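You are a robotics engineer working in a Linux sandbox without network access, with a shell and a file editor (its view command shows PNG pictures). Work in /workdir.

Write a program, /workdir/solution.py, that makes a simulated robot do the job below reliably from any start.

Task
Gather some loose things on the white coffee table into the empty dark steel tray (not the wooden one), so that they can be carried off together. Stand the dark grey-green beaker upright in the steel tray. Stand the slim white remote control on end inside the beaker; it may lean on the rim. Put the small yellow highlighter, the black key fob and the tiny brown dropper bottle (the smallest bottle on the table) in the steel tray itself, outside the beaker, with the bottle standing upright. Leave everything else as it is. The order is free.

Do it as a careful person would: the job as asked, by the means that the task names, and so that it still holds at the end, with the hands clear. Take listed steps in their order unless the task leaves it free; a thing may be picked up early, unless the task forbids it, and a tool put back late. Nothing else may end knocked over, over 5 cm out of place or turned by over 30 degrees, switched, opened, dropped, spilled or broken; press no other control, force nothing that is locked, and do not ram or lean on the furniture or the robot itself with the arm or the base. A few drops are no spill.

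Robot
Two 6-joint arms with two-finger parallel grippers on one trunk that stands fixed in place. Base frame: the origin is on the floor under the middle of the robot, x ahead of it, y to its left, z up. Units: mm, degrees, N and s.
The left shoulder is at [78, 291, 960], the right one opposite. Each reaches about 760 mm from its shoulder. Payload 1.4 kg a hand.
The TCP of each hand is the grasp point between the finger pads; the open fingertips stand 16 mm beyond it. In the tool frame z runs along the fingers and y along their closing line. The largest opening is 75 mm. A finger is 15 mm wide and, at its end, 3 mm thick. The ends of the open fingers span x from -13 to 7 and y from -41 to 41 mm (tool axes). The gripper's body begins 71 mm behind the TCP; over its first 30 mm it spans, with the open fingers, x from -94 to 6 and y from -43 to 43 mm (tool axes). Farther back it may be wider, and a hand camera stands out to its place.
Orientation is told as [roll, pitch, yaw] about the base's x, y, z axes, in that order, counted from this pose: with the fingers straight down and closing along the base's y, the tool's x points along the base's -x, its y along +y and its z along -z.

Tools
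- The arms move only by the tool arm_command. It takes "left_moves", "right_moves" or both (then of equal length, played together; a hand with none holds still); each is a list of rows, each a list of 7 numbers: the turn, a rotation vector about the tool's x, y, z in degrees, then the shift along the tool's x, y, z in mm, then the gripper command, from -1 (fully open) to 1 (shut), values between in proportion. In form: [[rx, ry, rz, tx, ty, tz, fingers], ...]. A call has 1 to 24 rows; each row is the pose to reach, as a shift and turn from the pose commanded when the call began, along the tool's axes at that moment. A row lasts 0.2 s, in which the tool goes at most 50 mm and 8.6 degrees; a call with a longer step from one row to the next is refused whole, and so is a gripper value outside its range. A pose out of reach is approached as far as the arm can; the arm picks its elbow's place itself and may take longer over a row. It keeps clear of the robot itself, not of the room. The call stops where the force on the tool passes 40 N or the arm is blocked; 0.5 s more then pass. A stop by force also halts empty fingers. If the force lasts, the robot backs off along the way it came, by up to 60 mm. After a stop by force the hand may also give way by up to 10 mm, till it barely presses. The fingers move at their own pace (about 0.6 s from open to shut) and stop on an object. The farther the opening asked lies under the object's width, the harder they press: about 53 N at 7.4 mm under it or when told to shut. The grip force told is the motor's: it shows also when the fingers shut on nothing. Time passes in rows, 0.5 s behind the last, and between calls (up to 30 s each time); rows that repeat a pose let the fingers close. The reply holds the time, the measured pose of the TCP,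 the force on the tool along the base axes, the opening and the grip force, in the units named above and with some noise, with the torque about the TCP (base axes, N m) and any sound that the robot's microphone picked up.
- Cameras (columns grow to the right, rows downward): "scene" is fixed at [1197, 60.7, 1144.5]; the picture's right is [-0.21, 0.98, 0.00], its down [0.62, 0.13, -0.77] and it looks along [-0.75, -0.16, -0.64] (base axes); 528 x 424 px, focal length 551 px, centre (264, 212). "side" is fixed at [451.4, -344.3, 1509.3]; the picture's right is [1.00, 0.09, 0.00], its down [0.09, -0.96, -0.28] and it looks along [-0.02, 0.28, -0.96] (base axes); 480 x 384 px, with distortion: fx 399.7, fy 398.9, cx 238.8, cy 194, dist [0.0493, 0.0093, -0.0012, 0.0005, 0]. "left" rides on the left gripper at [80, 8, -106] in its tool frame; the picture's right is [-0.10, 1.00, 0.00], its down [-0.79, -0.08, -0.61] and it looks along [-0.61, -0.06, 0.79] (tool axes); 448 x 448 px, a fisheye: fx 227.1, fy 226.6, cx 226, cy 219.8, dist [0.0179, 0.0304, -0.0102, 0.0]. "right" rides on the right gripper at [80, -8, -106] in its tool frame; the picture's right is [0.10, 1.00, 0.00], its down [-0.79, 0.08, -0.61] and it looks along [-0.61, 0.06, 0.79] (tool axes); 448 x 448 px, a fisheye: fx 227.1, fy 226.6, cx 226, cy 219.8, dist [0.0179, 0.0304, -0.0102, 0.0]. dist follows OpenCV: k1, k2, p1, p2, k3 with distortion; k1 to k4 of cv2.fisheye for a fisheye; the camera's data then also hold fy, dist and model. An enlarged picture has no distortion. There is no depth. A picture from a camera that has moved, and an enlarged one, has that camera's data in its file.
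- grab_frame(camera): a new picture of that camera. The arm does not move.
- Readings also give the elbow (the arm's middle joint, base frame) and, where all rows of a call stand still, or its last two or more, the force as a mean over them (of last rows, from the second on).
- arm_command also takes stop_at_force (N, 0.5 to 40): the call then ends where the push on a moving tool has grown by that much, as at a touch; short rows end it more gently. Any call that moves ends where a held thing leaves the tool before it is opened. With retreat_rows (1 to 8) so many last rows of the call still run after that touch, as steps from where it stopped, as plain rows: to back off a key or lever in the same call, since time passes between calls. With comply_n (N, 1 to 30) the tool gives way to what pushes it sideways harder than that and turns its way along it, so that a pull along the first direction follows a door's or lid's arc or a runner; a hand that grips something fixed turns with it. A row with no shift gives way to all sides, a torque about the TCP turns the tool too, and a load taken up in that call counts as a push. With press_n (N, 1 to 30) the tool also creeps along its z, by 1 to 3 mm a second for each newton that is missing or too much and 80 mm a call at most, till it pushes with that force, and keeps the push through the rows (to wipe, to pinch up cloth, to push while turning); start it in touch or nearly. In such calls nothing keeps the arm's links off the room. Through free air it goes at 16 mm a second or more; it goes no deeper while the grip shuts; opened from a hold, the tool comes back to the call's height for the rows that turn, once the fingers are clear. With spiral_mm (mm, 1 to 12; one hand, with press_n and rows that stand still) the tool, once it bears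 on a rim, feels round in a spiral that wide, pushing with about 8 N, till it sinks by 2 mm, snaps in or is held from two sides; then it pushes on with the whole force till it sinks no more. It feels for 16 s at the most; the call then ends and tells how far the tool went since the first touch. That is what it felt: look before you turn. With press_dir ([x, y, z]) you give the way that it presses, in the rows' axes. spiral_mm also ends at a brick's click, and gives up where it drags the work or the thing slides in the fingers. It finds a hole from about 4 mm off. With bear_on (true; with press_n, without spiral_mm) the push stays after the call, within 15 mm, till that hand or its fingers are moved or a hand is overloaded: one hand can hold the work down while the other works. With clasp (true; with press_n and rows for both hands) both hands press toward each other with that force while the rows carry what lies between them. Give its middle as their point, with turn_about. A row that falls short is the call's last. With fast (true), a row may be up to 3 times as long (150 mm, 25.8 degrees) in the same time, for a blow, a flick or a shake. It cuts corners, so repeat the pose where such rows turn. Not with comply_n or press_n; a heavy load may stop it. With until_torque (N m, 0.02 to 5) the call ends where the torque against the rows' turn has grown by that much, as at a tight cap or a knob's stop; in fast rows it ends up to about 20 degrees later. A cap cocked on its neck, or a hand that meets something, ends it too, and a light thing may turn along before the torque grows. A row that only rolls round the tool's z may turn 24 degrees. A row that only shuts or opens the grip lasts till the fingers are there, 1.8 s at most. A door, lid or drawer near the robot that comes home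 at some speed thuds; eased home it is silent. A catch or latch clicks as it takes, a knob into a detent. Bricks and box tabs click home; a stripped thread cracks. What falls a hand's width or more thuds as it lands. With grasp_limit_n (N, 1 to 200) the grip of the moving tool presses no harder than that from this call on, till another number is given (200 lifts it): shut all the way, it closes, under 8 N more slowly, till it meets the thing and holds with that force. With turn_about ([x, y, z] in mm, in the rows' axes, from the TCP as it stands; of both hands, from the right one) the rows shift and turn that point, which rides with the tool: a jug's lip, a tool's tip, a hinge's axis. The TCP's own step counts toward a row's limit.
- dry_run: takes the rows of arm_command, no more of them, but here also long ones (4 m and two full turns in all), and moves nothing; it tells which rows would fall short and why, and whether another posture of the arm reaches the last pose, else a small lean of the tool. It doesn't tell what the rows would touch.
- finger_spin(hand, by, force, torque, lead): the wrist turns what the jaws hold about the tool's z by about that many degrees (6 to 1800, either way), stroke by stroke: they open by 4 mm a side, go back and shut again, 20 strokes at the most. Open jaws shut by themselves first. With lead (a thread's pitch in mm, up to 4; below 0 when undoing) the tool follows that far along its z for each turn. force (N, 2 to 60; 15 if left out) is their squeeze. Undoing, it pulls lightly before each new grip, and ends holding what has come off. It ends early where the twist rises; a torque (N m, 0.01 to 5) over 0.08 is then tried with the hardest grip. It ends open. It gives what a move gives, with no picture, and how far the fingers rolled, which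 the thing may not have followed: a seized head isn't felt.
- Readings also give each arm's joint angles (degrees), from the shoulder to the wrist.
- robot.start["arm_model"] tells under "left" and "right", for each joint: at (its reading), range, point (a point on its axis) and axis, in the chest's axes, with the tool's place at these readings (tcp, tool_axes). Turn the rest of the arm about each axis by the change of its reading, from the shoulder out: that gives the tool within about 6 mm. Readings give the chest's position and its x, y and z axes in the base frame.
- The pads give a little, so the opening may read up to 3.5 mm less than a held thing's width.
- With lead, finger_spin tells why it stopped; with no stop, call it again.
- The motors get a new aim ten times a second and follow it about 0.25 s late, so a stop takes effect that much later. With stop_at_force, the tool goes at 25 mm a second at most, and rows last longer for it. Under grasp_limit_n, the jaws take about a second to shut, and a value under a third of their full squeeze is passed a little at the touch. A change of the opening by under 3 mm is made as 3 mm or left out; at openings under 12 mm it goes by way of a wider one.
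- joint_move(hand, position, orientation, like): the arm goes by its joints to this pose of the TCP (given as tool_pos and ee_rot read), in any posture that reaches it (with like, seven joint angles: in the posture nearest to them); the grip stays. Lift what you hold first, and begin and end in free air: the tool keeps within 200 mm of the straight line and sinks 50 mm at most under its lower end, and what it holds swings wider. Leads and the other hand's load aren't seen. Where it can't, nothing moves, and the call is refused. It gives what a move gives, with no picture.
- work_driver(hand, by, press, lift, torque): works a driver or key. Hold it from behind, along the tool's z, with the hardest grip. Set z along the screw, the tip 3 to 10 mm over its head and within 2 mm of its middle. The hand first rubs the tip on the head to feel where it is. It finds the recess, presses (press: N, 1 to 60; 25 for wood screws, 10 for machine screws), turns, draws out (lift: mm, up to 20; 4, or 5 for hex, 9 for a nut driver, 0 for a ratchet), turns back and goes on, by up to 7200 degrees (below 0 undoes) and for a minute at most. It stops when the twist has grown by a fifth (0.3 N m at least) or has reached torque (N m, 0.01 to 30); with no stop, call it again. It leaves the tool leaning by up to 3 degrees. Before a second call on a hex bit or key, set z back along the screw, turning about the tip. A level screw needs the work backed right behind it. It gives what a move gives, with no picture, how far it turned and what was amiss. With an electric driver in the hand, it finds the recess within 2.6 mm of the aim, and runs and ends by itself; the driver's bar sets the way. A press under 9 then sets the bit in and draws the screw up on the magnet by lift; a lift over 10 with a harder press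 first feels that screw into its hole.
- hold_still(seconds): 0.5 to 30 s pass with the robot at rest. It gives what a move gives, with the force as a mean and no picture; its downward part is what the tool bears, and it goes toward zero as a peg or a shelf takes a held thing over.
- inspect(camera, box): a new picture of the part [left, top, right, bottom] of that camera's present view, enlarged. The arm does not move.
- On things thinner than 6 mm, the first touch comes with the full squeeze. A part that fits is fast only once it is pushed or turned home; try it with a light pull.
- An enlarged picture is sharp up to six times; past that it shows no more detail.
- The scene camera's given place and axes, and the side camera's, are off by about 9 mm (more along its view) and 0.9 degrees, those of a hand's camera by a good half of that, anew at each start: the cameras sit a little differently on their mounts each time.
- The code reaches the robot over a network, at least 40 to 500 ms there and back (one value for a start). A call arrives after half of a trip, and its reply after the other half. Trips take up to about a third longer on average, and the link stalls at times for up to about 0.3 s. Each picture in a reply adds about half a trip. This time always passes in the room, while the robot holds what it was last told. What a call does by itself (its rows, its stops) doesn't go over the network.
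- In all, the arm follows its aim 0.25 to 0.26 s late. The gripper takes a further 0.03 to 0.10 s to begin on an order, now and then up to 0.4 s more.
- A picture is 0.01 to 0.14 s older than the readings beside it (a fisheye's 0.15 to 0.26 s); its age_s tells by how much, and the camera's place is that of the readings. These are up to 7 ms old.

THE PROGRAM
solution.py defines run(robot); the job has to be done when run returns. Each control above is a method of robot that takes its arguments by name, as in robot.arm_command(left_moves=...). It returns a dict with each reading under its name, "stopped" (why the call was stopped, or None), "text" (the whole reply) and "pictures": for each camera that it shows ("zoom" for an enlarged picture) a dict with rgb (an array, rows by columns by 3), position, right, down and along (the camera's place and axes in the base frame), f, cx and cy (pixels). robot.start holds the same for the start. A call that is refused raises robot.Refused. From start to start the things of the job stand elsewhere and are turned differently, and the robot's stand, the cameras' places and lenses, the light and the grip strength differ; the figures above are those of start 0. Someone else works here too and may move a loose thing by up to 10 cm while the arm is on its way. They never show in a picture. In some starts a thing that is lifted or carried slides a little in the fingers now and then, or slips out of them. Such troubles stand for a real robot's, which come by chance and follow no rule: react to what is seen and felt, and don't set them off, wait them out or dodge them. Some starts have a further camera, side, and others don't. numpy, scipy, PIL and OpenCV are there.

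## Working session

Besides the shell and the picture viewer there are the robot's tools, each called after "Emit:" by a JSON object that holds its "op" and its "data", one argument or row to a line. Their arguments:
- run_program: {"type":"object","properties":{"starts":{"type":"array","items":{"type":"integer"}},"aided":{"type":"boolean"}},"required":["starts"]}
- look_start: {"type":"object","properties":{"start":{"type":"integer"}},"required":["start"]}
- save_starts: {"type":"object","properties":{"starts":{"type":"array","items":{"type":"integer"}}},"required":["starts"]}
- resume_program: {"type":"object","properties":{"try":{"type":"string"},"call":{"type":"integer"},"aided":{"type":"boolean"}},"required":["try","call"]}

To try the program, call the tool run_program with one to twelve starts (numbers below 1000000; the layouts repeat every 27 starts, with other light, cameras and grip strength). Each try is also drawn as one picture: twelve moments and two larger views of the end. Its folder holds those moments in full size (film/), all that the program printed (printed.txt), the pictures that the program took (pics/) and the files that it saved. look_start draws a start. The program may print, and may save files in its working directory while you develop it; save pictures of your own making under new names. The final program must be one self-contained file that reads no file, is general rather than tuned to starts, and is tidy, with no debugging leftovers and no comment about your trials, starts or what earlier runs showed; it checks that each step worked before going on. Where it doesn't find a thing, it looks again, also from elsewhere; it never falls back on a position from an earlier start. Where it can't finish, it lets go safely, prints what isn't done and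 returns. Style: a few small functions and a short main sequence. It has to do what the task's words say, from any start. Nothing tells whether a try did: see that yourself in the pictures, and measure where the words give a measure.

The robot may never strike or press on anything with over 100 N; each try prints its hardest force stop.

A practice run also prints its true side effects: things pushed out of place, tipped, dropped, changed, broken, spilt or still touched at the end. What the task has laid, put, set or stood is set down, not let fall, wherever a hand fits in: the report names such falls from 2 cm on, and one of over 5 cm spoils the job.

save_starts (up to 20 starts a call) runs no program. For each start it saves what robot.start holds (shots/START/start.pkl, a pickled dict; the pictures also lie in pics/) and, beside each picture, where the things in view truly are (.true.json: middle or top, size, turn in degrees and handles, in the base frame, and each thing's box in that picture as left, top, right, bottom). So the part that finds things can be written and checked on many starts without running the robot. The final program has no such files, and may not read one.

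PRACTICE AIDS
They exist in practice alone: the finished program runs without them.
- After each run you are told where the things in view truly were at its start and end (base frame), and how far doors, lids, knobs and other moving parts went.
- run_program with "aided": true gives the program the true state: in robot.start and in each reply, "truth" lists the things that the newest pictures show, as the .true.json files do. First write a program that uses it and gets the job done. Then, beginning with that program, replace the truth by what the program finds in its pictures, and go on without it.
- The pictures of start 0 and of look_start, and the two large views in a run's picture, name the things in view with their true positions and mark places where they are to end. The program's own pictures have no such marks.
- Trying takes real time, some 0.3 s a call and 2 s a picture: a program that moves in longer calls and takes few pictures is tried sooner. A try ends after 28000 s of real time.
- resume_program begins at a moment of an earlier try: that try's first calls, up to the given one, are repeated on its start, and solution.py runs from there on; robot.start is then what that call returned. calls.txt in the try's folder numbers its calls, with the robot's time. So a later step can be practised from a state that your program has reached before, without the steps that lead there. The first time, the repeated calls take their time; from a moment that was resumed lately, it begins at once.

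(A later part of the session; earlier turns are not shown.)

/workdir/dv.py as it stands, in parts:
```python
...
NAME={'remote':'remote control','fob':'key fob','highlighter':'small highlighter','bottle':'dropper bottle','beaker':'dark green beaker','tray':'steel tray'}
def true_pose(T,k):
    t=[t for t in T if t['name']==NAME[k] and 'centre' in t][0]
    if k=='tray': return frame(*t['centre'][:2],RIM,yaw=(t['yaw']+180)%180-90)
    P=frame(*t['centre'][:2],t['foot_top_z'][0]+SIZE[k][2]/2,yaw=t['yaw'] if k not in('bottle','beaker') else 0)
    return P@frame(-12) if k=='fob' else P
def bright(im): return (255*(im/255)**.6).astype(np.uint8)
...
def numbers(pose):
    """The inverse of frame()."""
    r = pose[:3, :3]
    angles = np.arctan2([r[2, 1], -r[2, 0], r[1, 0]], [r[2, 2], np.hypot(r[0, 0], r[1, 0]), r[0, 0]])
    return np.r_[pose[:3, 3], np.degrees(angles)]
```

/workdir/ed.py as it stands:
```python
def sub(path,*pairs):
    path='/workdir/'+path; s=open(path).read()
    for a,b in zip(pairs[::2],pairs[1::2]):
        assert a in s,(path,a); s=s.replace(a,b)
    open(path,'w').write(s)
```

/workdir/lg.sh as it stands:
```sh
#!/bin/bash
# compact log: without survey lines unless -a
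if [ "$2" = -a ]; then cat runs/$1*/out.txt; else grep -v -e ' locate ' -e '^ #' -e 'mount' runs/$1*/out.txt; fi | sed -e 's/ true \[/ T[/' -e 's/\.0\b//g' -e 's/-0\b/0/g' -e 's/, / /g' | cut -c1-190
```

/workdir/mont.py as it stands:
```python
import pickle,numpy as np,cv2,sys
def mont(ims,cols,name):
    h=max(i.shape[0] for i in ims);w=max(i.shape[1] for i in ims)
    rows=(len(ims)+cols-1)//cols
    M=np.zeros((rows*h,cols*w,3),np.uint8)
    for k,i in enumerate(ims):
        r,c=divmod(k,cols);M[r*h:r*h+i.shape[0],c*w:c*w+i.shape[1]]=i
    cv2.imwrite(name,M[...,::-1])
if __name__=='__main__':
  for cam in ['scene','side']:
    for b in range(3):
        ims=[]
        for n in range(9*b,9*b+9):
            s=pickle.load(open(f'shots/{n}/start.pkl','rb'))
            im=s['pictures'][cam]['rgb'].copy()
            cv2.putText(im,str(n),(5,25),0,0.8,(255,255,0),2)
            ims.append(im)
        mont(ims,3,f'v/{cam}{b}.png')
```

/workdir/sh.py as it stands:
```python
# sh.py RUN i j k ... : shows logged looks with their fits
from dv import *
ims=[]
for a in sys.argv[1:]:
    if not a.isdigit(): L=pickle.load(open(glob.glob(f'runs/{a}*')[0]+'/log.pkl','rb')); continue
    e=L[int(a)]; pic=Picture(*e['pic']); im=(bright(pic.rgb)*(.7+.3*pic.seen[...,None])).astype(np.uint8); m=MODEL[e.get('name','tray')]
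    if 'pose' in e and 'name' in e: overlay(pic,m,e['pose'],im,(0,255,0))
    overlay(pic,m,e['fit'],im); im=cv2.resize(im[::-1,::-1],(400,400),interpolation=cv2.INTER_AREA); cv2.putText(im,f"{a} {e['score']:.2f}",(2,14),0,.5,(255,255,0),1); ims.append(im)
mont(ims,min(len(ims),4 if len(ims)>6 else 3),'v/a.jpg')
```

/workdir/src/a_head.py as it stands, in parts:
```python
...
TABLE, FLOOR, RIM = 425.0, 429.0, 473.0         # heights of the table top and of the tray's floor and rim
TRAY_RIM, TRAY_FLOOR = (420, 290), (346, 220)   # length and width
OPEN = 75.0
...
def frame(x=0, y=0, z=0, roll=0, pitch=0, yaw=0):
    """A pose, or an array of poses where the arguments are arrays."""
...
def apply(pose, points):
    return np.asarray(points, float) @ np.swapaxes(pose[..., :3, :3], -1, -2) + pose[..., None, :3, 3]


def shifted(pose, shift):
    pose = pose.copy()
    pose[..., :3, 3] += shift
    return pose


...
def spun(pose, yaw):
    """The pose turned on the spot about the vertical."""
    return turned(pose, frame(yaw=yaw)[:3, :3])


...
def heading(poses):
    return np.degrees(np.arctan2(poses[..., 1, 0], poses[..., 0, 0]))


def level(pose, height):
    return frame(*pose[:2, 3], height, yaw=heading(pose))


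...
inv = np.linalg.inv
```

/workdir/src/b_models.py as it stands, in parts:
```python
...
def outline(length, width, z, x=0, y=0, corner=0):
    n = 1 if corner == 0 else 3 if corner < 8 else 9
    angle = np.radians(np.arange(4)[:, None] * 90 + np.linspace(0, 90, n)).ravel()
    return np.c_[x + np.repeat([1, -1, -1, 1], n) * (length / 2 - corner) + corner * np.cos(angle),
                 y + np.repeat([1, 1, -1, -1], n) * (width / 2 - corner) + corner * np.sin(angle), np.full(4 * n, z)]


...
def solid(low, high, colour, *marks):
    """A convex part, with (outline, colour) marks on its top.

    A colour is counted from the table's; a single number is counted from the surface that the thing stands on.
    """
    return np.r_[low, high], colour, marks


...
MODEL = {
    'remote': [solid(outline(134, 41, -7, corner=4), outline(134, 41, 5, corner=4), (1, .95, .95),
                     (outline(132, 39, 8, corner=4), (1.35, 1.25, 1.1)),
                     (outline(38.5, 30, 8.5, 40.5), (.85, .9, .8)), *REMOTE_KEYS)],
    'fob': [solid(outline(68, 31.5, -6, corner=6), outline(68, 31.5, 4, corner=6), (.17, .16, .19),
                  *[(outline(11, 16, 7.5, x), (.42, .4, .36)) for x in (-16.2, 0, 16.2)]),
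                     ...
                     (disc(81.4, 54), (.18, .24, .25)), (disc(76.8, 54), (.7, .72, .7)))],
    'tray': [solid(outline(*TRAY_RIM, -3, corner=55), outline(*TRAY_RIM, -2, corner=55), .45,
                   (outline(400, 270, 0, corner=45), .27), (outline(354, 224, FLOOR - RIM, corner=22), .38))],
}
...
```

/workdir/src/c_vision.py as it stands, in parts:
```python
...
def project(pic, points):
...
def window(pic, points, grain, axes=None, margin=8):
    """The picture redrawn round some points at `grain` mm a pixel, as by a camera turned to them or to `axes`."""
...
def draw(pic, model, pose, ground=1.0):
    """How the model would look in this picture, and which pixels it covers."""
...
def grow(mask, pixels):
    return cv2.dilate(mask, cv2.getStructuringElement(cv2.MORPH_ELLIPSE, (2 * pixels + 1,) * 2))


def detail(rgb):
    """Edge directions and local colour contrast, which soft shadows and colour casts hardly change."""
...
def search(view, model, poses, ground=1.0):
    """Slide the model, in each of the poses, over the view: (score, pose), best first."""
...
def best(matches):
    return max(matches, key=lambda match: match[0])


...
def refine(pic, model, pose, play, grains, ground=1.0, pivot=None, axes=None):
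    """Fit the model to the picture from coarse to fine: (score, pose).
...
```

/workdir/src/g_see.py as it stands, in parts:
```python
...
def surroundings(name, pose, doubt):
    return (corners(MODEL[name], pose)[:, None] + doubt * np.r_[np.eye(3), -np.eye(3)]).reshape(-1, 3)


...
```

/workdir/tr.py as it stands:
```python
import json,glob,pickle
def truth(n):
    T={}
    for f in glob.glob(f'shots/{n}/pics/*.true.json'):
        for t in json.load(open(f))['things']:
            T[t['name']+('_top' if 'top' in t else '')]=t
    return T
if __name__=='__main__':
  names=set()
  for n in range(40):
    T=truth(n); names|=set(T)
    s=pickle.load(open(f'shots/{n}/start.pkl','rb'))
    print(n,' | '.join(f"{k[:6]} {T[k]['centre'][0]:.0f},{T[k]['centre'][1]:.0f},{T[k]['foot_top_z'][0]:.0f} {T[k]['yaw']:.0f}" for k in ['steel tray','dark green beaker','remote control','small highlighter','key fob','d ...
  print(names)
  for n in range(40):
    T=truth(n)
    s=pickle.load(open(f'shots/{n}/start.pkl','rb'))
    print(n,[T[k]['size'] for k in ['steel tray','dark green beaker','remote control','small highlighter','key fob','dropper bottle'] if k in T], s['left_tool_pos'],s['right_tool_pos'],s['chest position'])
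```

```bash
cd /workdir && ./lg.sh 018_start18 -a | head -34; echo -----; ./lg.sh 018_start12 | grep -v -e lower | cut -c1-150 | head -70
```

```text
right mount [2.5 -6.1 -12.3]
left mount [3 -3.2 -11.1]
 #0 c9 tray 0.47 [558 35 482 1 -2 -4] 
    right tray [550 27 473 0 0 -4] bias [0 0 1.4] [-1.3 1.7 0.1]
 #1 c13 tray 0.51 [549 35 477 -2 -1 -5] T[547 28 449] y85 h48
    right tray [547 49 473 0 0 -5] bias [0 0 10.4] [1.2 2.1 0.1]
  #2 c15 locate remo 0.70 [448 -304 411 2 -1 11] d[3.8 -9.1 -22 2.3 0.1 0.2] T[444 -325 433] y11 h17
 #3 c22 tray 0.43 [510 31 457 0 5 -7] T[547 28 449] y85 h48
    left tray [538 25 473 0 0 -7] bias [0 0 -5] [-1.1 -5 0.1]
  #4 c24 locate fob 0.77 [575 256 430 -1 -4 -157] d[1.6 0.8 -3 0.2 3.9 0.3] T[568 255 432] y-155 h15
  #5 c26 locate high 0.78 [447 282 430 3 2 -13] d[0.5 0.4 -1 3.6 1.4 0.9] T[450 284 431] y-12 h12
  #6 c28 locate bott 0.75 [378 241 470 3 -2 0] d[0.2 0.9 9.3 3.1 -2 0] T[380 240 459] y-90 h68
 #7 c34 tray 0.48 [545 60 471 1 -1 -4] 
    right tray [541 56 473 0 0 -5] bias [0 0 6.3] [0.6 2.7 0.1]
 #8 c41 tray 0.46 [543 32 472 1 1 -7] T[547 28 449] y85 h48
    left tray [548 25 473 0 0 -7] bias [0 0 -2.6] [-2.3 -5.9 0.1]
 #9 c47 tray 0.44 [545 21 468 5 2 -2] 
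    right tray [559 -9 473 0 0 -3] bias [0 0 -17.7] [-4.5 0.7 0.6]
 #10 c56 tray 0.39 [543 14 481 -7 -1 -7] 
    left tray [543 54 473 0 0 -6] bias [0 0 -21.9] [4.8 -5.5 0.1]
 #11 c61 tray 0.40 [544 53 476 -4 0 -8] 
    left tray [551 73 473 0 0 -7] bias [0 0 -33.2] [8.3 -6.4 0.4]
c61 t192 PLAN left bottle tray_places cost 7 from [388 295 461 0 -35 -30] to [529 140 465 0 -35 2]
  #12 c66 approach bott 0.24 [453 286 458 -6 4 0] d[60.5 -5.4 -2.4 -6 4.4 0.1] T[380 240 459] y-90 h68
>> the bottle is not where it was
 #13 c73 tray 0.40 [549 69 487 7 0 -6] T[547 28 449] y85 h48
    left tray [542 30 473 0 0 -7] bias [0 0 0.9] [1 -5.5 0]
 #14 c77 tray 0.43 [543 35 467 2 -1 -6] T[547 28 449] y85 h48
    left tray [536 23 473 0 0 -7] bias [0 0 -4.3] [-1.1 -4.3 0]
  #15 c79 locate fob 0.77 [570 255 433 -1 -5 -157] d[0.4 0.6 0.5 -1 5 0.3] T[568 255 432] y-155 h15
  #16 c81 locate high 0.79 [444 281 429 1 1 -14] d[1.2 2 -1.5 1.3 0.4 0.7] T[450 284 431] y-12 h12
  #17 c83 locate bott 0.58 [373 240 463 -1 3 0] d[-1 -1.3 2.7 0.9 3.1 0] T[380 240 459] y-90 h68
 #18 c89 tray 0.52 [555 18 489 -5 -1 -5] T[547 28 449] y85 h48
    right tray [548 45 473 0 0 -5] bias [0 0 8.5] [0.6 1.8 0]
-----
    right tray [591 -34 473 0 0 -5] bias [0 0 8.5] [4 0.4 0.3]
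    right tray [594 -33 473 0 0 -5] bias [0 0 10.5] [4.6 0.4 0.4]
    left tray [588 -62 473 0 0 -3] bias [0 0 -1.7] [-1 2 0.1]
    right tray [584 -36 473 0 0 -5] bias [0 0 -2.1] [3.1 2.2 0.2]
    left tray [585 -62 473 0 0 -3] bias [0 0 -5.3] [0.2 1.8 0]
    right tray [598 -85 473 0 0 -4] bias [0 0 -16.2] [-1.6 0.4 0.2]
    left tray [594 -39 473 0 0 -3] bias [0 0 -13.6] [2.1 1.5 0.2]
    left tray [594 -17 473 0 0 -2] bias [0 0 -33.2] [4.9 1.7 0.5]
c63 t205 PLAN left bottle tray_places cost 9 from [418 223 462 0 -30 1] to [497 54 466 0 -30 -22]
  #12 c68 approach bott 0.63 [441 189 477 5 7 0] d[17.7 -33.6 16.2 4.9 6.6 0.4] T[430 190 459] y-90 h68
  #13 c72 approach bott 0.61 [419 212 466 4 4 0] d[-4.3 0.9 5.2 4 4 0.2] T[430 190 459] y-90 h68
  #14 c84 check_load bott 0.52 [413 213 498 2 2 3] in[4 1 -4 0 30 0]>[4 -1 2 4 31 4] op 26.8 T[421 196 490] y-90 h70
  #15 c88 check_load bott 0.49 [513 51 527 1 0 -20] in[3 0 2 4 31 4]>[4 -1 3 4 31 3] op 26.8 T[524 41 516] y-112 h70
  #16 c90 tray 0.44 bias [13.3 -21.1 -11.8] -> [-1.3 -46.9 -1.9] [1.5 0.5 1.2]
  #17 c96 check_load bott 0.49 [512 52 524 -1 0 -21] in[4 -1 3 4 31 3]>[4 0 3 4 31 4] op 26.8 T[506 14 522] y-115 h68
  #18 c98 tray 0.47 bias [-1.3 -46.9 -1.9] -> [5.7 -43.6 -2.3] [2.3 0.3 0.3]
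  #19 c114 confirm bott 0.58 [511 47 460 0 0 -24] d[9 -4.3 -4.9 0.1 0.2 0] T[510 14 463] y-117 h68
c114 t317 PLAN left highlighter tray_places cost 39 from [502 257 445 8 -5 -67] to [459 75 449 8 -5 -123]
  #20 c120 approach high 0.67 [514 252 424 -2 1 -67] d[5.3 6.7 -6.9 0.4 2.1 0.4] T[519 212 431] y-70 h12
  #21 c133 check_load high 0.60 [499 245 458 1 6 -68] in[12 1 -14 -8 5 0]>[16 0 -23 -6 10 -1] op 21.8 T[508 215 457] y-71 h12
  #22 c139 check_load high 0.64 [455 67 496 1 -3 -103] in[16 0 -23 -6 10 -1]>[12 1 -21 -5 7 -1] op 21.6 T[470 41 492] y-105 h19
  #23 c141 tray 0.33 bias [11 -36.9 -9.2] -> [0.7 -30.1 -3.3] [2.8 -1.6 0.9]
  #24 c157 confirm high 0.54 [451 60 427 -7 2 -98] d[-2.1 -4 -8.3 3.4 6.5 4.5] T[453 42 435] y-100 h12
c157 t393 PLAN left fob tray_places cost 24 from [585 195 441 0 -45 -7] to [473 -18 445 0 -45 -22]
  #25 c165 approach fob 0.56 [626 182 436 -2 3 173] d[14 -10 3.6 1.7 -3 0.4] T[609 154 432] y170 h15
c165 t409 PLAN left fob nearer_places cost 9 from [594 233 460 0 -46 -1] to [454 283 460 0 -46 -1]
  #26 c173 approach fob 0.60 [615 192 430 -1 2 172] d[2.6 0.2 -2.3 0.7 -1.7 0.7] T[609 154 432] y170 h15
  #27 c189 confirm fob 0.60 [465 238 430 -1 2 171] d[-7.1 -4.5 -2.8 0.3 -2.5 0.7] T[460 200 432] y169 h15
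c189 t454 PLAN left fob tray_places cost 24 from [438 242 441 0 -45 -9] to [464 -7 445 0 -45 -22]
  #28 c194 approach fob 0.52 [465 234 429 -2 3 173] d[0.5 -4 -3.3 1.1 -3.6 2.2] T[460 200 432] y169 h15
  #29 c209 check_load fob 0.64 [451 239 462 -1 -3 171] in[8 0 -29 -8 -51 180]>[5 -1 -29 -6 -52 176] op 34.8 T[447 201 460] y169 h19
  #30 c213 check_load fob 0.66 [489 -17 497 0 -2 158] in[5 -1 -29 -6 -52 176]>[4 0 -28 -6 -54 177] op 34.8 T[491 -43 491] y156 h16
  #31 c215 tray 0.00 bias [16.9 -43.8 -5.2] -> [16.9 -43.8 -5.2] [2.8 -1.6 0.9]
  #32 c219 check_load fob 0.58 [492 1 495 2 0 176] in[4 0 -28 -6 -54 177]>[5 -1 -30 -2 -53 174] op 34.6 T[490 -31 488] y176 h17
  #33 c221 tray 0.17 bias [16.9 -43.8 -5.2] -> [16.9 -43.8 -5.2] [2.8 -1.6 0.9]
  #34 c225 check_load fob 0.59 [486 -16 494 -3 0 157] in[6 -2 -30 -2 -53 174]>[4 -2 -28 -5 -53 173] op 34.4 T[487 -44 488] y157 h17
  #35 c227 tray 0.14 bias [16.9 -43.8 -5.2] -> [16.9 -43.8 -5.2] [2.8 -1.6 0.9]
  #36 c234 check_load fob 0.61 [490 5 495 12 0 -179] in[4 -2 -29 -5 -53 173]>[6 -1 -29 3 -53 178] op 33.2 T[488 -29 489] y179 h22
  #37 c236 tray 0.16 bias [16.9 -43.8 -5.2] -> [16.9 -43.8 -5.2] [2.8 -1.6 0.9]
  #38 c240 check_load fob 0.60 [483 -29 498 0 1 144] in[6 -1 -29 3 -53 178]>[8 2 -31 -5 -52 -171] op 33.2 T[483 -51 492] y135 h20
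  #39 c242 tray 0.03 bias [16.9 -43.8 -5.2] -> [16.9 -43.8 -5.2] [2.8 -1.6 0.9]
>> the tray is not where it was
    left tray [584 -65 473 0 0 -4] bias [0 0 -3.1] [0.9 2.1 0]
    right tray [598 -43 473 0 0 -6] bias [0 0 13.4] [3.3 0.8 0.3]
    left tray [586 -59 473 0 0 -3] bias [0 0 -6.7] [0.2 1.8 0]
    right tray [580 -36 473 0 0 -5] bias [0 0 -3.7] [2.7 2.6 0.1]
    left tray [593 -20 473 0 0 -3] bias [0 0 -32.2] [4.3 2 0.4]
    right tray [601 -78 473 0 0 -4] bias [0 0 -8.5] [-1 0.9 0.1]
    right tray [596 -107 473 0 0 -5] bias [0 0 -33.8] [-4.6 0.2 0.3]
    left tray [590 -65 473 0 0 -4] bias [0 0 -2.3] [0.7 1.2 0.1]
    left tray [580 -67 473 0 0 -3] bias [0 0 0.5] [-1.6 2.8 0.1]
    right tray [596 -44 473 0 0 -6] bias [0 0 11.5] [3.2 0.7 0.3]
    left tray [589 -60 473 0 0 -3] bias [0 0 -3.2] [0.4 1.5 0]
    right tray [583 -38 473 0 0 -5] bias [0 0 -3.4] [2.3 2.3 0.1]
    left tray [596 -25 473 0 0 -3] bias [0 0 -24] [3.3 1.3 0.3]
    right tray [602 -78 473 0 0 -4] bias [0 0 -7.3] [0.9 -1 0.1]
    right tray [595 -107 473 0 0 -5] bias [0 0 -32.7] [-4.5 0.2 0.3]
c349 t1084 PLAN right highlighter nearer_places cost 12 from [460 0 475 23 -25 -11] to [460 -140 475 23 -25 -11]
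  #61 c354 approach high 0.13 [452 -52 402 7 -5 -99] d[-8.6 -42.2 -32.9 -5.7 -6.5 0.8] T[453 42 435] y-100 h12
>> the highlighter is not where it was
    right tray [597 -68 473 0 0 -5] bias [0 0 0.9] [0.2 0.2 0]
    left tray [587 -58 473 0 0 -3] bias [0 0 -6.2] [0.1 2.1 0]
c381 t1175 PLAN left fob tray_places cost 18 from [436 197 442 0 -40 -8] to [467 -47 446 0 -40 -23]
  #71 c385 approach fob 0.58 [477 195 434 1 -1 172] d[13.3 1.8 1.6 -1.1 0.7 0.1] T[464 200 432] y170 h15
  #72 c399 check_load fob 0.56 [451 199 460 -1 -7 -179] in[14 4 -26 -1 -46 -180]>[8 5 -27 -9 -50 -167] op 33.6 T[453 201 460] y172 h20
  #73 c404 check_load fob 0.54 [482 -50 494 -1 -2 159] in[9 5 -27 -9 -50 -167]>[8 5 -28 -14 -52 -163] op 33.6 T[486 -36 490] y148 h23
  #74 c406 tray 0.19 bias [13.3 1.8 -4.6] -> [13.3 1.8 -4.6] [0.1 2.1 0]
  #75 c410 check_load fob 0.55 [485 -48 495 0 0 157] in[8 4 -28 -14 -52 -163]>[10 5 -31 -14 -51 -163] op 33.2 T[484 -33 491] y145 h26
  #76 c412 tray 0.06 bias [13.3 1.8 -4.6] -> [13.3 1.8 -4.6] [0.1 2.1 0]
  #77 c415 check_load fob 0.56 [493 -57 496 -1 0 157] in[10 4 -32 -14 -51 -163]>[11 5 -33 -15 -51 -162] op 33.2 T[492 -39 492] y144 h25
```

```bash
cd /workdir && python3 sh.py 018_start18 1 7 9 018_start12 1 3 5 && ./lg.sh 018_start12 -a | head -24 | grep -v '    '; ./lg.sh 018_start18 -a | grep 'locate beak'
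```

```text
right mount [4.1 1.1 -3.9]
left mount [-2.5 0.4 -3.1]
 #0 c10 tray 0.47 [594 -57 475 -4 -1 -6] T[589 -57 449] y84 h48
 #1 c14 tray 0.44 [594 -36 474 -1 0 -5] T[589 -57 449] y84 h48
  #2 c16 locate remo 0.75 [481 -235 411 4 0 -10] d[3.3 -2.8 -22.1 3.5 0.4 0] T[476 -260 433] y-11 h17
 #3 c22 tray 0.41 [600 -57 472 1 -2 -3] T[589 -57 449] y84 h48
  #4 c24 locate fob 0.76 [609 147 431 1 -5 172] d[0.7 0.6 -1.9 0.4 5 0.3] T[609 154 432] y170 h15
  #5 c26 locate high 0.76 [506 202 429 3 -1 -67] d[0.9 1 -1.8 0.5 -2.7 0.4] T[519 212 431] y-70 h12
  #6 c28 locate bott 0.72 [420 179 465 4 -1 0] d[0.5 0.9 4.3 4.2 -1.2 0] T[430 190 459] y-90 h68
 #7 c34 tray 0.41 [594 -27 467 2 -2 -5] T[589 -57 449] y84 h48
 #8 c41 tray 0.44 [584 -66 470 -1 0 -3] T[589 -57 449] y84 h48
 #9 c49 tray 0.36 [582 -58 476 5 3 -3] 
 #10 c57 tray 0.37 [591 -52 473 -2 0 -3] 
 #11 c63 tray 0.33 [595 -34 466 -3 0 -3] 
c63 t205 PLAN left bottle tray_places cost 9 from [418 223 462 0 -30 1] to [497 54 466 0 -30 -22]
  #12 c68 approach bott 0.63 [441 189 477 5 7 0] d[17.7 -33.6 16.2 4.9 6.6 0.4] T[430 190 459] y-90 h68
  #19 c91 locate beak 0.81 [595 -241 465 1 -2 0] d[13.1 -2 -14 1.1 -1.9 0] T[588 -259 479] y170 h108
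  #46 c264 locate beak 0.81 [595 -237 462 2 -2 0] d[7.6 -5.1 -16.7 1.7 -1.7 0] T[588 -259 479] y170 h108
  #70 c440 locate beak 0.59 [597 1 476 2 -1 -6] d[14 0.9 -6.9 1.9 -1 0] T[596 -19 483] y158 h108
```

View /workdir/v/a.jpg

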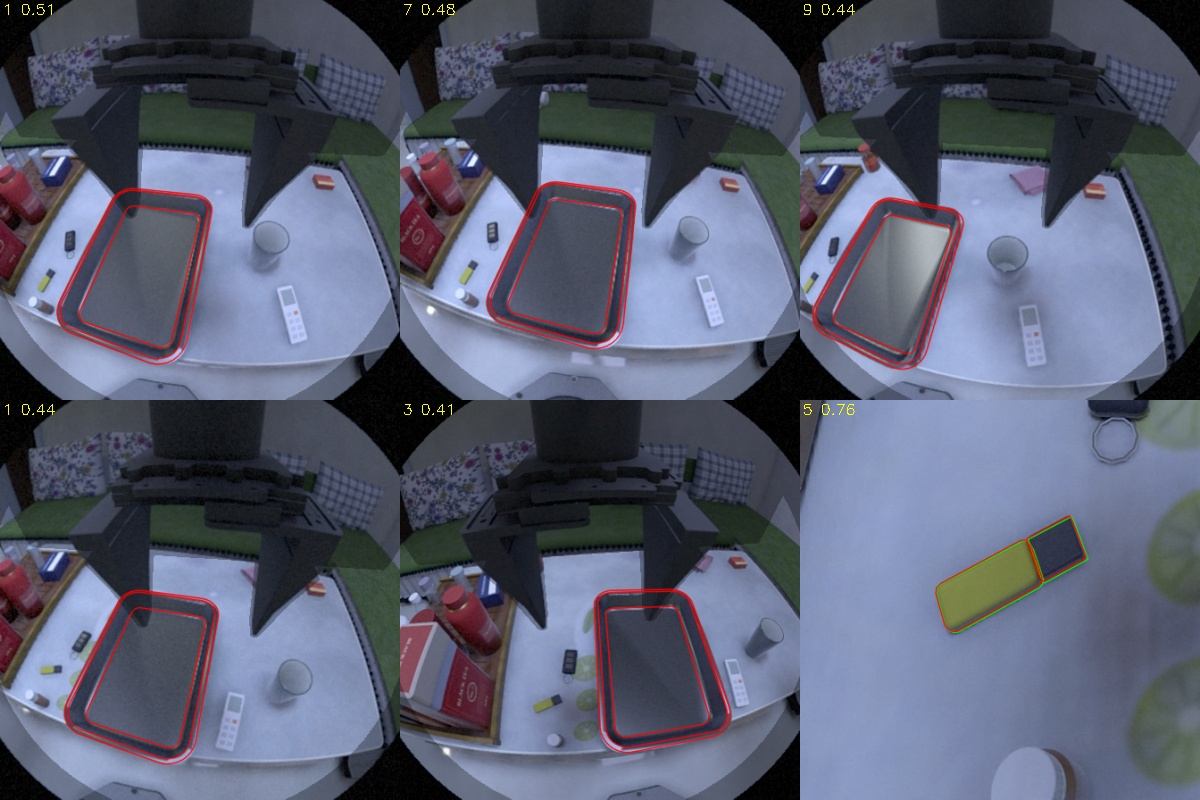

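```bash
cd /workdir && cat > t21.py <<'E'
# true camera pose of lookouts from all things at true poses; error of tray-only fit
from dv import *
from scipy.optimize import least_squares
from tr import truth
def placed(name,P): return [(apply(P,a),c,[(apply(P,m),k) for m,k in marks]) for a,c,marks in MODEL[name]]
for run in sys.argv[1:]:
    d=glob.glob(f'runs/{run}*')[0]; n=int(d.split('start')[1]); L=pickle.load(open(d+'/log.pkl','rb')); T=list(truth(n).values())
    for i,e in enumerate(L[:12]):
        if e['kind']!='tray': continue
        pic=Picture(*e['pic']); tt=true_pose(T,'tray'); C=tt@inv(e['fit']); p2=pic._replace(pose=C@pic.pose)
        X=[];U=[];txt=''
        for name in SIZE:
            t=true_pose(T,name)
            best_=None
            for yaw in ([0,180] if name in FLAT else [0]):
                t1=spun(t,yaw) if name!='fob' else t@frame(12)@frame(yaw=yaw)@frame(-12)
                try:
                    v=window(p2,surroundings(name,t1,40),1.5); f=search(v,MODEL[name],[t1])[0][1]
                    s,p=refine(p2,MODEL[name],f,[10,10,10,0,0,5*(name in FLAT)],(2,1.2),1.0,level(f,f[2,3]))
                except Exception as x: continue
                if best_ is None or s>best_[0]: best_=(s,p,t1)
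            if best_ and best_[0]>.4: X.append(best_[2][:3,3]);U.append(project(p2,best_[1][:3,3])); txt+=f' {name[:3]}{best_[0]:.2f}'
        rim=apply(tt,outline(*TRAY_RIM,-3,corner=55)[4::9]); X=np.r_[np.reshape(X,(-1,3)),rim];U=np.r_[np.reshape(U,(-1,2)),project(p2,rim)]
        H=C@e['hand']; piv=level(H,H[2,3])
        r=least_squares(lambda x:(project(p2._replace(pose=piv@frame(*x)@inv(piv)@p2.pose),X)-U).ravel(),np.zeros(6))
        H2=piv@frame(*r.x)@inv(piv)@H
        print(n,i,'hand',numbers(H2).round(),'fit err',(-r.x).round(1),'rms %.1f'%np.sqrt((r.fun**2).mean()),txt,flush=True)
E
python3 t21.py 018_start18 018_start6 > v/1.txt & python3 t21.py 018_start12 018_start10 > v/2.txt; wait; cat v/1.txt v/2.txt
```

```text
18 0 hand [ 431. -152.  799.   -2.   -3.   -1.] fit err [-6.8 -0.4 -8.4  0.5 -1.  -0.4] rms 0.5  rem0.79 fob0.63 hig0.72 bot0.60 bea0.52
18 1 hand [ 445. -114.  788.    1.   -4.   -0.] fit err [-5.4 -7.8 -8.8  1.6 -1.   0. ] rms 0.5  rem0.77 fob0.73 hig0.74 bot0.63 bea0.56
18 3 hand [442. 174. 799.  -0. -10.   2.] fit err [-1.1  5.5 -4.1 -0.9 -0.1  0.2] rms 0.4  rem0.63 fob0.78 hig0.81 bot0.64 bea0.50
18 7 hand [409. -30. 802.  -2.  -3.  -0.] fit err [ -5.4 -10.9  -6.9   1.8  -0.9  -0. ] rms 0.5  rem0.72 fob0.76 hig0.76 bot0.61 bea0.57
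18 8 hand [401.  89. 791.   0.  -6.   2.] fit err [-1.1  6.7 -2.3 -1.1 -0.1  0.1] rms 0.4  rem0.67 fob0.78 hig0.79 bot0.64 bea0.47
18 9 hand [ 474. -208.  825.   -4.   -5.   -1.] fit err [-17.3  12.2 -10.5  -0.7  -2.3  -1. ] rms 1.8  rem0.80 fob0.56 hig0.68 bea0.55
18 10 hand [484. 232. 801.   6.  -4.   2.] fit err [ 1.4 -8.7  4.9  1.4  0.1 -0.1] rms 0.6  fob0.79 hig0.83 bea0.50
18 11 hand [478. 296. 803.   1.  -3.   1.] fit err [-21.1 -28.9  -2.9   2.7  -2.8   1.1] rms 2.8  rem0.46 fob0.78 hig0.82 bot0.63 bea0.44
6 0 hand [ 428. -144.  806.   -2.   -4.   -3.] fit err [-18.2  -0.1  -9.2   0.5  -2.   -1.2] rms 1.2  rem0.84 fob0.68 hig0.72 bea0.53
6 1 hand [370. -73. 789.   0.  -3.  -3.] fit err [-4.4 -9.2 -7.8  1.7 -0.6 -0.3] rms 0.6  rem0.83 fob0.72 hig0.76 bot0.69 bea0.51
6 5 hand [356. 224. 798.  -2.  -8.   3.] fit err [ 5.9  3.4 -0.3 -0.5  0.8 -0.3] rms 0.6  rem0.76 fob0.73 hig0.76 bot0.69 bea0.51
12 0 hand [ 435. -164.  795.    2.   -3.   -0.] fit err [ -7.7 -12.8 -11.8   2.4  -1.3  -0.4] rms 0.7  rem0.77 fob0.71 hig0.71 bot0.58 bea0.53
12 1 hand [ 486. -172.  799.   -2.   -3.   -0.] fit err [-11.3 -14.1 -11.7   2.6  -1.6  -0.6] rms 0.9  rem0.77 fob0.71 hig0.72 bot0.62 bea0.54
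12 3 hand [489. 101. 792.  -0.  -3.  -3.] fit err [ 3.2  4.6 -1.2 -0.7  0.4 -0.3] rms 0.5  rem0.70 fob0.78 hig0.79 bot0.68 bea0.52
12 7 hand [ 454. -110.  805.   -3.   -3.   -0.] fit err [ -3.1 -11.8  -2.7   2.   -0.3  -0.4] rms 0.7  rem0.77 fob0.72 hig0.73 bot0.62 bea0.52
12 8 hand [449.  13. 792.   1.  -6.  -2.] fit err [ 2.   3.2  1.3 -0.4  0.3 -0.2] rms 0.3  rem0.75 fob0.75 hig0.78 bot0.64 bea0.53
12 9 hand [ 517. -298.  816.   -5.   -5.   -1.] fit err [-20.3   7.9 -14.7   0.1  -2.7  -1.2] rms 1.5  rem0.80 fob0.58 hig0.66 bea0.61
12 10 hand [531. 166. 796.   2.  -5.  -2.] fit err [ 2.2 -6.6 -0.3  0.7 -0.1 -0.4] rms 1.0  rem0.65 fob0.80 hig0.81 bea0.52
12 11 hand [529. 205. 805.   0.  -5.  -3.] fit err [  6.  -19.3   6.9   2.4   0.1  -0.6] rms 1.7  rem0.57 fob0.77 hig0.83 bot0.56 bea0.50
10 0 hand [ 436. -168.  795.   -2.   -1.    0.] fit err [ 0.4 -9.4 -1.2  1.6  0.  -0.2] rms 0.5  rem0.73 fob0.68 hig0.71 bot0.58 bea0.51
10 1 hand [ 495. -237.  788.   -1.   -4.    1.] fit err [ 5.3 -5.   1.3  0.7  0.7  0.3] rms 0.5  rem0.76 fob0.66 hig0.71 bot0.64 bea0.55
10 7 hand [482.  41. 787.  -0.  -1.   0.] fit err [ 5.1  8.1 -2.5 -1.3  0.6 -0.4] rms 0.7  rem0.65 fob0.71 hig0.72 bot0.69
10 8 hand [467.   3. 793.   2.  -6.   0.] fit err [ 5.1  8.7 -1.9 -1.3  0.6 -0.2] rms 0.7  rem0.68 fob0.72 hig0.73 bot0.64 bea0.44
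```

```bash
cd /workdir && cat > t22.py <<'E'
# collects lookouts with true camera poses (from things only) -> v/lookouts.pkl
from dv import *
from scipy.optimize import least_squares
from tr import truth
out=[]
for run in sys.argv[2:]:
    d=glob.glob(f'runs/{run}*')[0]; n=int(d.split('start')[1]); L=pickle.load(open(d+'/log.pkl','rb')); T=list(truth(n).values())
    for i,e in enumerate(L[:12]):
        if e['kind']=='approach': break
        if e['kind']!='tray': continue
        pic=Picture(*e['pic']); tt=true_pose(T,'tray'); C=tt@inv(e['fit']); p2=pic._replace(pose=C@pic.pose); H=C@e['hand']
        for it in range(2):
            X=[];U=[]
            for name in SIZE:
                t=true_pose(T,name); fits=[]
                for yaw in ([0,180] if name in FLAT else [0]):
                    t1=spun(t,yaw) if name!='fob' else t@frame(12)@frame(yaw=yaw)@frame(-12)
                    try:
                        f=t1 if it else search(window(p2,surroundings(name,t1,40),1.5),MODEL[name],[t1])[0][1]
                        fits.append((*refine(p2,MODEL[name],f,[10,10,10*(1-it),0,0,5*(name in FLAT)],(2,1.2),1.0,level(f,f[2,3])),t1))
                    except Exception: pass
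                if fits and best(fits)[0]>.42: X.append(best(fits)[2][:3,3]);U.append(project(p2,best(fits)[1][:3,3]))
            k=len(X); rim=apply(tt,outline(*TRAY_RIM,-3,corner=55)[4::9]); X=np.r_[np.reshape(X,(-1,3)),rim];U=np.r_[np.reshape(U,(-1,2)),project(p2,rim)]
            if it==0: U0=U[k:]
            U[k:]=U0; w=np.r_[[1]*k,[.3]*4][:,None]; piv=level(H,H[2,3])
            r=least_squares(lambda x:(w*(project(p2._replace(pose=piv@frame(*x)@inv(piv)@p2.pose),X)-U)).ravel(),np.zeros(6))
            D=piv@frame(*r.x)@inv(piv); H=D@H; p2=p2._replace(pose=D@p2.pose)
        print(n,i,k,'%.2f'%np.sqrt((r.fun**2).mean()),numbers(H).round(),flush=True)
        if k==5: out.append(dict(n=n,i=i,pic=tuple(p2),hand=H,tray=tt,T=T,rms=np.sqrt((r.fun**2).mean())))
pickle.dump(out,open(f'v/lookouts{sys.argv[1]}.pkl','wb'))
E
python3 t22.py 0 018_start18 018_start6 015_start2 > v/1.txt & python3 t22.py 1 018_start12 018_start10 017_start2 015_start6 > v/2.txt; wait; cat v/1.txt v/2.txt | cut -c1-14 | paste -sd'|'
cat > t23.py <<'E'
from dv import *
D=[e for k in (0,1) for e in pickle.load(open(f'v/lookouts{k}.pkl','rb'))]
ims=[]
for e in D[1:12:3]:
    pic=Picture(*e['pic']); v=window(pic,apply(e['tray'],outline(450,320,0)),.8,LOOK_DOWN); im=bright(bright(v.rgb)).copy()
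    for pts in [MODEL['tray'][0][0]]+[m[0] for m in MODEL['tray'][0][2]]:
        for u in project(v,apply(e['tray'],pts)): cv2.circle(im,tuple(np.rint(u).astype(int)),1,(255,0,0),-1)
    ims.append(cv2.resize(im,(640,480)))
mont(ims,2,'v/a.jpg')
E
python3 t23.py
```

```text
18 0 5 0.27 [ |18 1 5 0.22 [ |18 3 5 0.21 [4|18 7 5 0.16 [4|18 8 5 0.22 [4|18 9 4 0.92 [ |18 10 4 0.44 [|18 11 5 1.14 [|6 0 4 0.55 [ 4|6 1 5 0.25 [36|6 5 5 0.26 [35|2 0 5 0.51 [ 4|2 3 5 0.26 [42|12 0 5 0.26 [ |12 1 5 0.34 [ |12 3 5 0.28 [4|12 7 5 0.33 [ |12 8 5 0.21 [4|12 9 4 0.82 [ |12 10 4 0.43 [|12 11 5 0.71 [|10 0 5 0.21 [ |10 1 5 0.26 [ |10 7 4 0.31 [4|10 8 5 0.30 [4Traceback (most recent call last):
  File "/workdir/t22.py", line 7, in <module>
    d=glob.glob(f'runs/{run}*')[0]; n=int(d.split('start')[1]); L=pickle.load(open(d+'/log.pkl','rb')); T=list(truth(n).values())
                                                                              ~~~~^^^^^^^^^^^^^^^^^^^
FileNotFoundError: [Errno 2] No such file or directory: 'runs/017_start2/log.pkl'
Traceback (most recent call last):
  File "/workdir/t23.py", line 2, in <module>
    D=[e for k in (0,1) for e in pickle.load(open(f'v/lookouts{k}.pkl','rb'))]
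                                             ~~~~^^^^^^^^^^^^^^^^^^^^^^^^^^^
FileNotFoundError: [Errno 2] No such file or directory: 'v/lookouts1.pkl'
```

View /workdir/v/a.jpg

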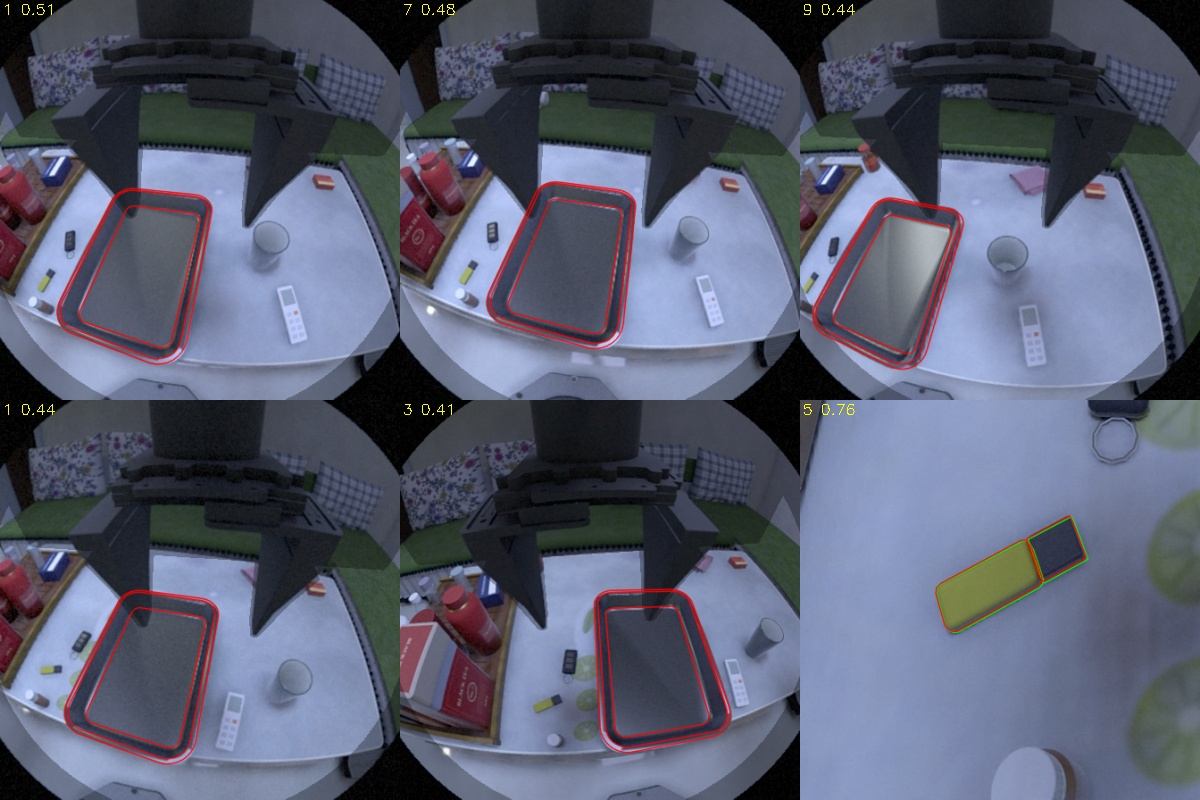

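```bash
cd /workdir && python3 t22.py 1 018_start12 018_start10 > v/2.txt && python3 t23.py && echo ok
```

```text
ok
```

View /workdir/v/a.jpg

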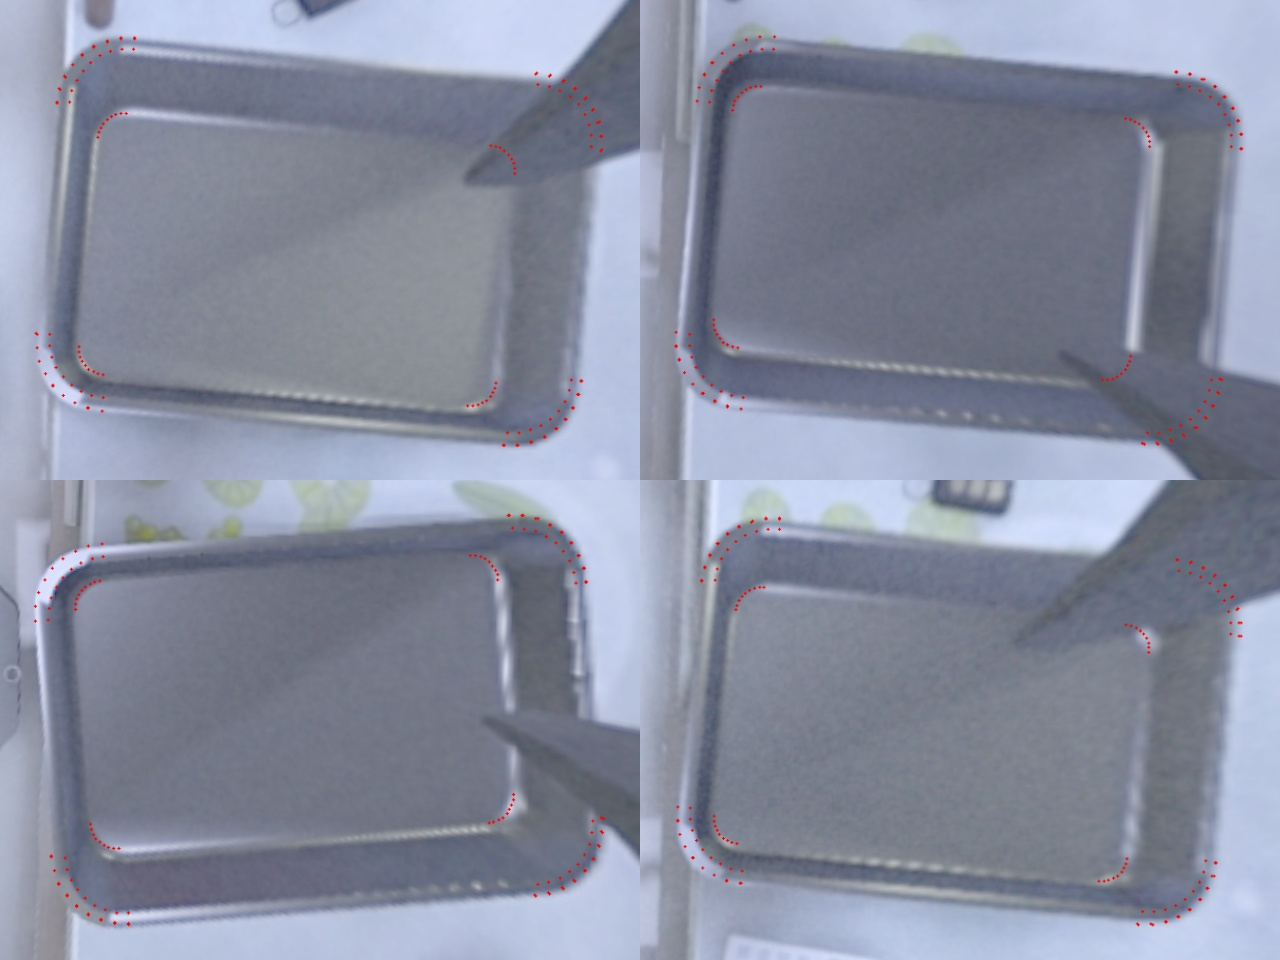

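```bash
cd /workdir && cat > t24.py <<'E'
from dv import *
D=[e for k in (0,1) for e in pickle.load(open(f'v/lookouts{k}.pkl','rb')) if e['rms']<.55]
def model(p):
    return [solid(outline(p[0],p[1],p[2],corner=p[3]),outline(p[0],p[1],p[2]+1,corner=p[3]),p[12],
        (outline(p[4],p[5],p[6],corner=p[7]),p[13]),(outline(p[8],p[9],p[10],corner=p[11]),p[14]))]
p0=np.array([420,290,-3,55,400,270,0,45,354,224,-44,22,.45,.27,.38])
V=[]
for e in D:
    v=window(Picture(*e['pic']),apply(e['tray'],outline(440,310,0)),1.8,LOOK_DOWN); m=grow(draw(v,MODEL['tray'],e['tray'])[1],4)*v.seen>0
    V.append((v,m,detail(v.rgb)[m].ravel(),e['tray']))
def score(p):
    s=0
    for v,m,seen,T in V:
        w=detail(draw(v,model(p),T)[0])[m].ravel(); s+=w@seen/np.linalg.norm(w)/np.linalg.norm(seen)
    return s/len(V)
def errs(p):
    E=[]
    for e in D:
        s,f=refine(Picture(*e['pic']),model(p),e['tray']@frame(3,-3,2),[20,20,10,4,4,5],(3,1.8),axes=LOOK_DOWN)
        H=e['tray']@inv(f)@e['hand']; E.append(np.r_[(H-e['hand'])[:3,3],numbers(H@inv(e['hand']))[3:],s*100])
    E=np.array(E); print('mean',E.mean(0),'rms',np.sqrt((E**2).mean(0)),flush=True); return E
if __name__=='__main__':
    print(len(D),score(p0)); errs(p0); p=p0.copy(); b=score(p)
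    for st in (2,1,.5):
        for rep in range(3):
            for i in range(15):
                for sg in (1,-1):
                    while True:
                        q=p.copy(); q[i]+=sg*st*(2 if i<12 else .02); s=score(q)
                        if s>b+1e-4: p,b=q,s
                        else: break
        print(round(b,3),p.round(2).tolist(),flush=True)
    print(errs(p))
E
time python3 t24.py
```

```text
17 0.6056693
mean [ 0.2 -3.2 -4.3  0.7  0.  -0.2 46.4] rms [ 5.2  9.7  6.2  1.6  0.8  0.4 46.5]
0.674 [420.0, 290.0, -3.0, 47.0, 396.0, 266.0, 0.0, 33.0, 362.0, 232.0, -40.0, 30.0, 0.45, 0.19, 0.5]
0.685 [416.0, 288.0, -3.0, 45.0, 394.0, 266.0, -2.0, 33.0, 360.0, 232.0, -40.0, 26.0, 0.41, 0.19, 0.5]
0.685 [416.0, 288.0, -3.0, 45.0, 394.0, 267.0, -2.0, 33.0, 360.0, 231.0, -39.0, 26.0, 0.41, 0.18, 0.5]
mean [-0.4 -1.2 -0.   0.4 -0.  -0.  60.6] rms [ 3.6  2.7  2.4  0.5  0.5  0.3 60.6]
[[-4.7 -0.7 -5.8  0.4 -0.7 -0.3 55.5]
 [-3.6 -4.8 -3.9  0.9 -0.7  0.3 64.3]
 [-7.4  0.3 -0.2  0.1 -0.8  0.2 61.2]
 [-2.8  0.5 -0.2  0.  -0.5  0.4 61.2]
 [-1.2  3.2 -1.1 -0.3 -0.2  0.1 60.8]
 [ 1.5 -5.4 -2.1  0.9  0.2  0.1 66.1]
 [-0.1  0.2  2.4  0.3  0.1 -0.4 61.7]
 [ 7.  -3.6 -0.3  0.5  0.8  0.5 60.9]
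 [-1.6  2.4  1.5 -0.  -0.  -0.  60.6]
 [-0.2 -3.1 -1.4  0.7 -0.1 -0.2 59.4]
 [-2.7 -1.5 -0.4  0.5 -0.3 -0.4 61.1]
 [-2.9 -2.2  2.7  0.6 -0.4 -0.4 59.4]
 [-1.3 -1.1  1.1  0.4 -0.1 -0.2 56.7]
 [ 0.7  1.8  0.6  0.   0.  -0.5 59.7]
 [ 4.3 -2.6  1.7  0.5  0.7 -0.1 59. ]
 [ 5.3 -3.4  1.6  0.5  0.7  0.4 62.1]
 [ 2.3 -0.4  3.9  0.3  0.5 -0.1 60.1]]
real	1m15.123s
user	1m22.399s
sys	0m0.488s
```

```bash
cd /workdir && python3 - <<'E'
from ed import sub
sub('src/b_models.py','''    'tray': [solid(outline(*TRAY_RIM, -3, corner=55), outline(*TRAY_RIM, -2, corner=55), .45,
                   (outline(400, 270, 0, corner=45), .27), (outline(354, 224, FLOOR - RIM, corner=22), .38))],''','''    'tray': [solid(outline(*TRAY_RIM, -3, corner=45), outline(*TRAY_RIM, -2, corner=45), .41,
                   (outline(394, 267, -2, corner=33), .18), (outline(360, 231, -39, corner=26), .5))],''')
sub('src/a_head.py','(420, 290), (346, 220)','(416, 288), (346, 220)')
E
cat > t25.py <<'E'
from dv import *
from tr import truth
for run in sys.argv[1:]:
    d=glob.glob(f'runs/{run}*')[0]; n=int(d.split('start')[1]); L=pickle.load(open(d+'/log.pkl','rb')); tt=true_pose(list(truth(n).values()),'tray')
    for i,e in enumerate(L):
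        if e['kind']!='near_tray' or i>45: continue
        c=L[i-1]; 
        try: t=[t for t in c['truth'] if t['name']==NAME[c['name']] and 'centre' in t][0]
        except IndexError: continue
        thing=c['fit']@frame(12) if c['name']=='fob' else c['fit']
        true=apply(inv(tt),[t['centre']])[0]; pic=Picture(*e['pic']); H=e['hand']
        start=spun(shifted(e['pose'],0),heading(tt)-heading(e['pose'])); start=shifted(start,(thing[:3,3]-apply(start,[true])[0])*[1,1,0])
        txt=''
        for off in ([8,8,0],[-8,-8,0]):
          for play in ([10,10,8,2,2,1.5],):
            s,f=refine(pic,MODEL['tray'],shifted(start,off),play,(6,3,1.8),pivot=level(H,H[2,3]),axes=LOOK_DOWN)
            txt+=f' | {s:.2f} {(apply(inv(f),[thing[:3,3]])[0]-true).round()}'
        print(n,i,c['name'][:3],numbers(H)[3:].round(),'old',(apply(inv(e['fit']),[thing[:3,3]])[0]-true).round(),txt,flush=True)
E
python3 t25.py 018_start18 018_start6 015_start2 > v/1.txt & python3 t25.py 018_start12 018_start10 015_start6 > v/2.txt; wait; cat v/1.txt v/2.txt | sed 's/\.\]/]/g; s/\. / /g; s/  */ /g'
```

```text
18 28 bot [ 2 -33 -23] old [-33 -8 6] | 0.37 [-31 -8 5] | 0.36 [-29 -8 4]
18 34 hig [ -2 -26 -26] old [ 0 -2 -6] | 0.36 [-0 -2 -6] | 0.36 [ 2 -2 -6]
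18 39 fob [ -9 -36 -2] old [ 8 1 -2] | 0.16 [10 -2 -6] | 0.17 [12 -5 -8]
6 12 bot [ -0 -11 2] old [-3 -5 6] | 0.45 [-37 -7 6] | 0.43 [-40 -4 4]
6 17 hig [ -1 -15 -98] old [ 3 -7 4] | 0.39 [ 1 -4 -1] | 0.38 [ 4 -5 2]
6 38 fob [ 1 -12 -99] old [-3 -4 -2] | 0.43 [ 3 -2 -2] | 0.43 [ 1 -2 -2]
2 9 bot [ -2 -29 -21] old [-5 -5 2] | 0.44 [-24 -3 -0] | 0.47 [ 1 -1 -8]
2 25 hig [ 1 -17 -83] old [ 3 -1 1] | 0.43 [ -4 12 -21] | 0.44 [ -3 12 -19]
2 41 fob [ 1 -23 -61] old [-2 -8 -7] | 0.34 [-13 -1 -4] | 0.35 [-11 0 -4]
12 16 bot [ -2 -31 -22] old [4 1 1] | 0.46 [ 3 -1 -0] | 0.46 [ 3 -1 1]
12 18 bot [ -3 -31 -23] old [-2 -0 2] | 0.47 [ 2 -1 1] | 0.47 [ 1 -2 1]
12 23 hig [ 6 -10 -102] old [ -3 -13 -2] | 0.42 [ -1 -17 -3] | 0.40 [ 2 -16 0]
12 31 fob [-14 -50 -9] old [-18 -3 6] | 0.21 [-0 -1 -2] | 0.10 [-6 20 -4]
12 33 fob [-15 -52 11] old [-14 -1 7] | -0.16 [-81 -34 48] | 0.07 [-1 29 1]
12 35 fob [-11 -52 -10] old [-16 -2 6] | -0.19 [ 8 -79 -6] | 0.10 [-5 70 -5]
12 37 fob [-16 -51 15] old [-14 -0 6] | -0.04 [-34 -2 47] | 0.09 [ 2 8 -1]
12 39 fob [ 3 -53 -44] old [-15 -4 5] | -0.31 [107 -16 -47] | 0.06 [10 -6 -6]
10 15 bot [ 5 -43 -46] old [ -3 -18 9] | 0.28 [ 10 -16 4] | 0.28 [ 10 -16 1]
10 30 bot [ -1 -18 -22] old [ 8 -1 -0] | 0.42 [ 9 -2 -1] | 0.43 [ 9 -1 -1]
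```

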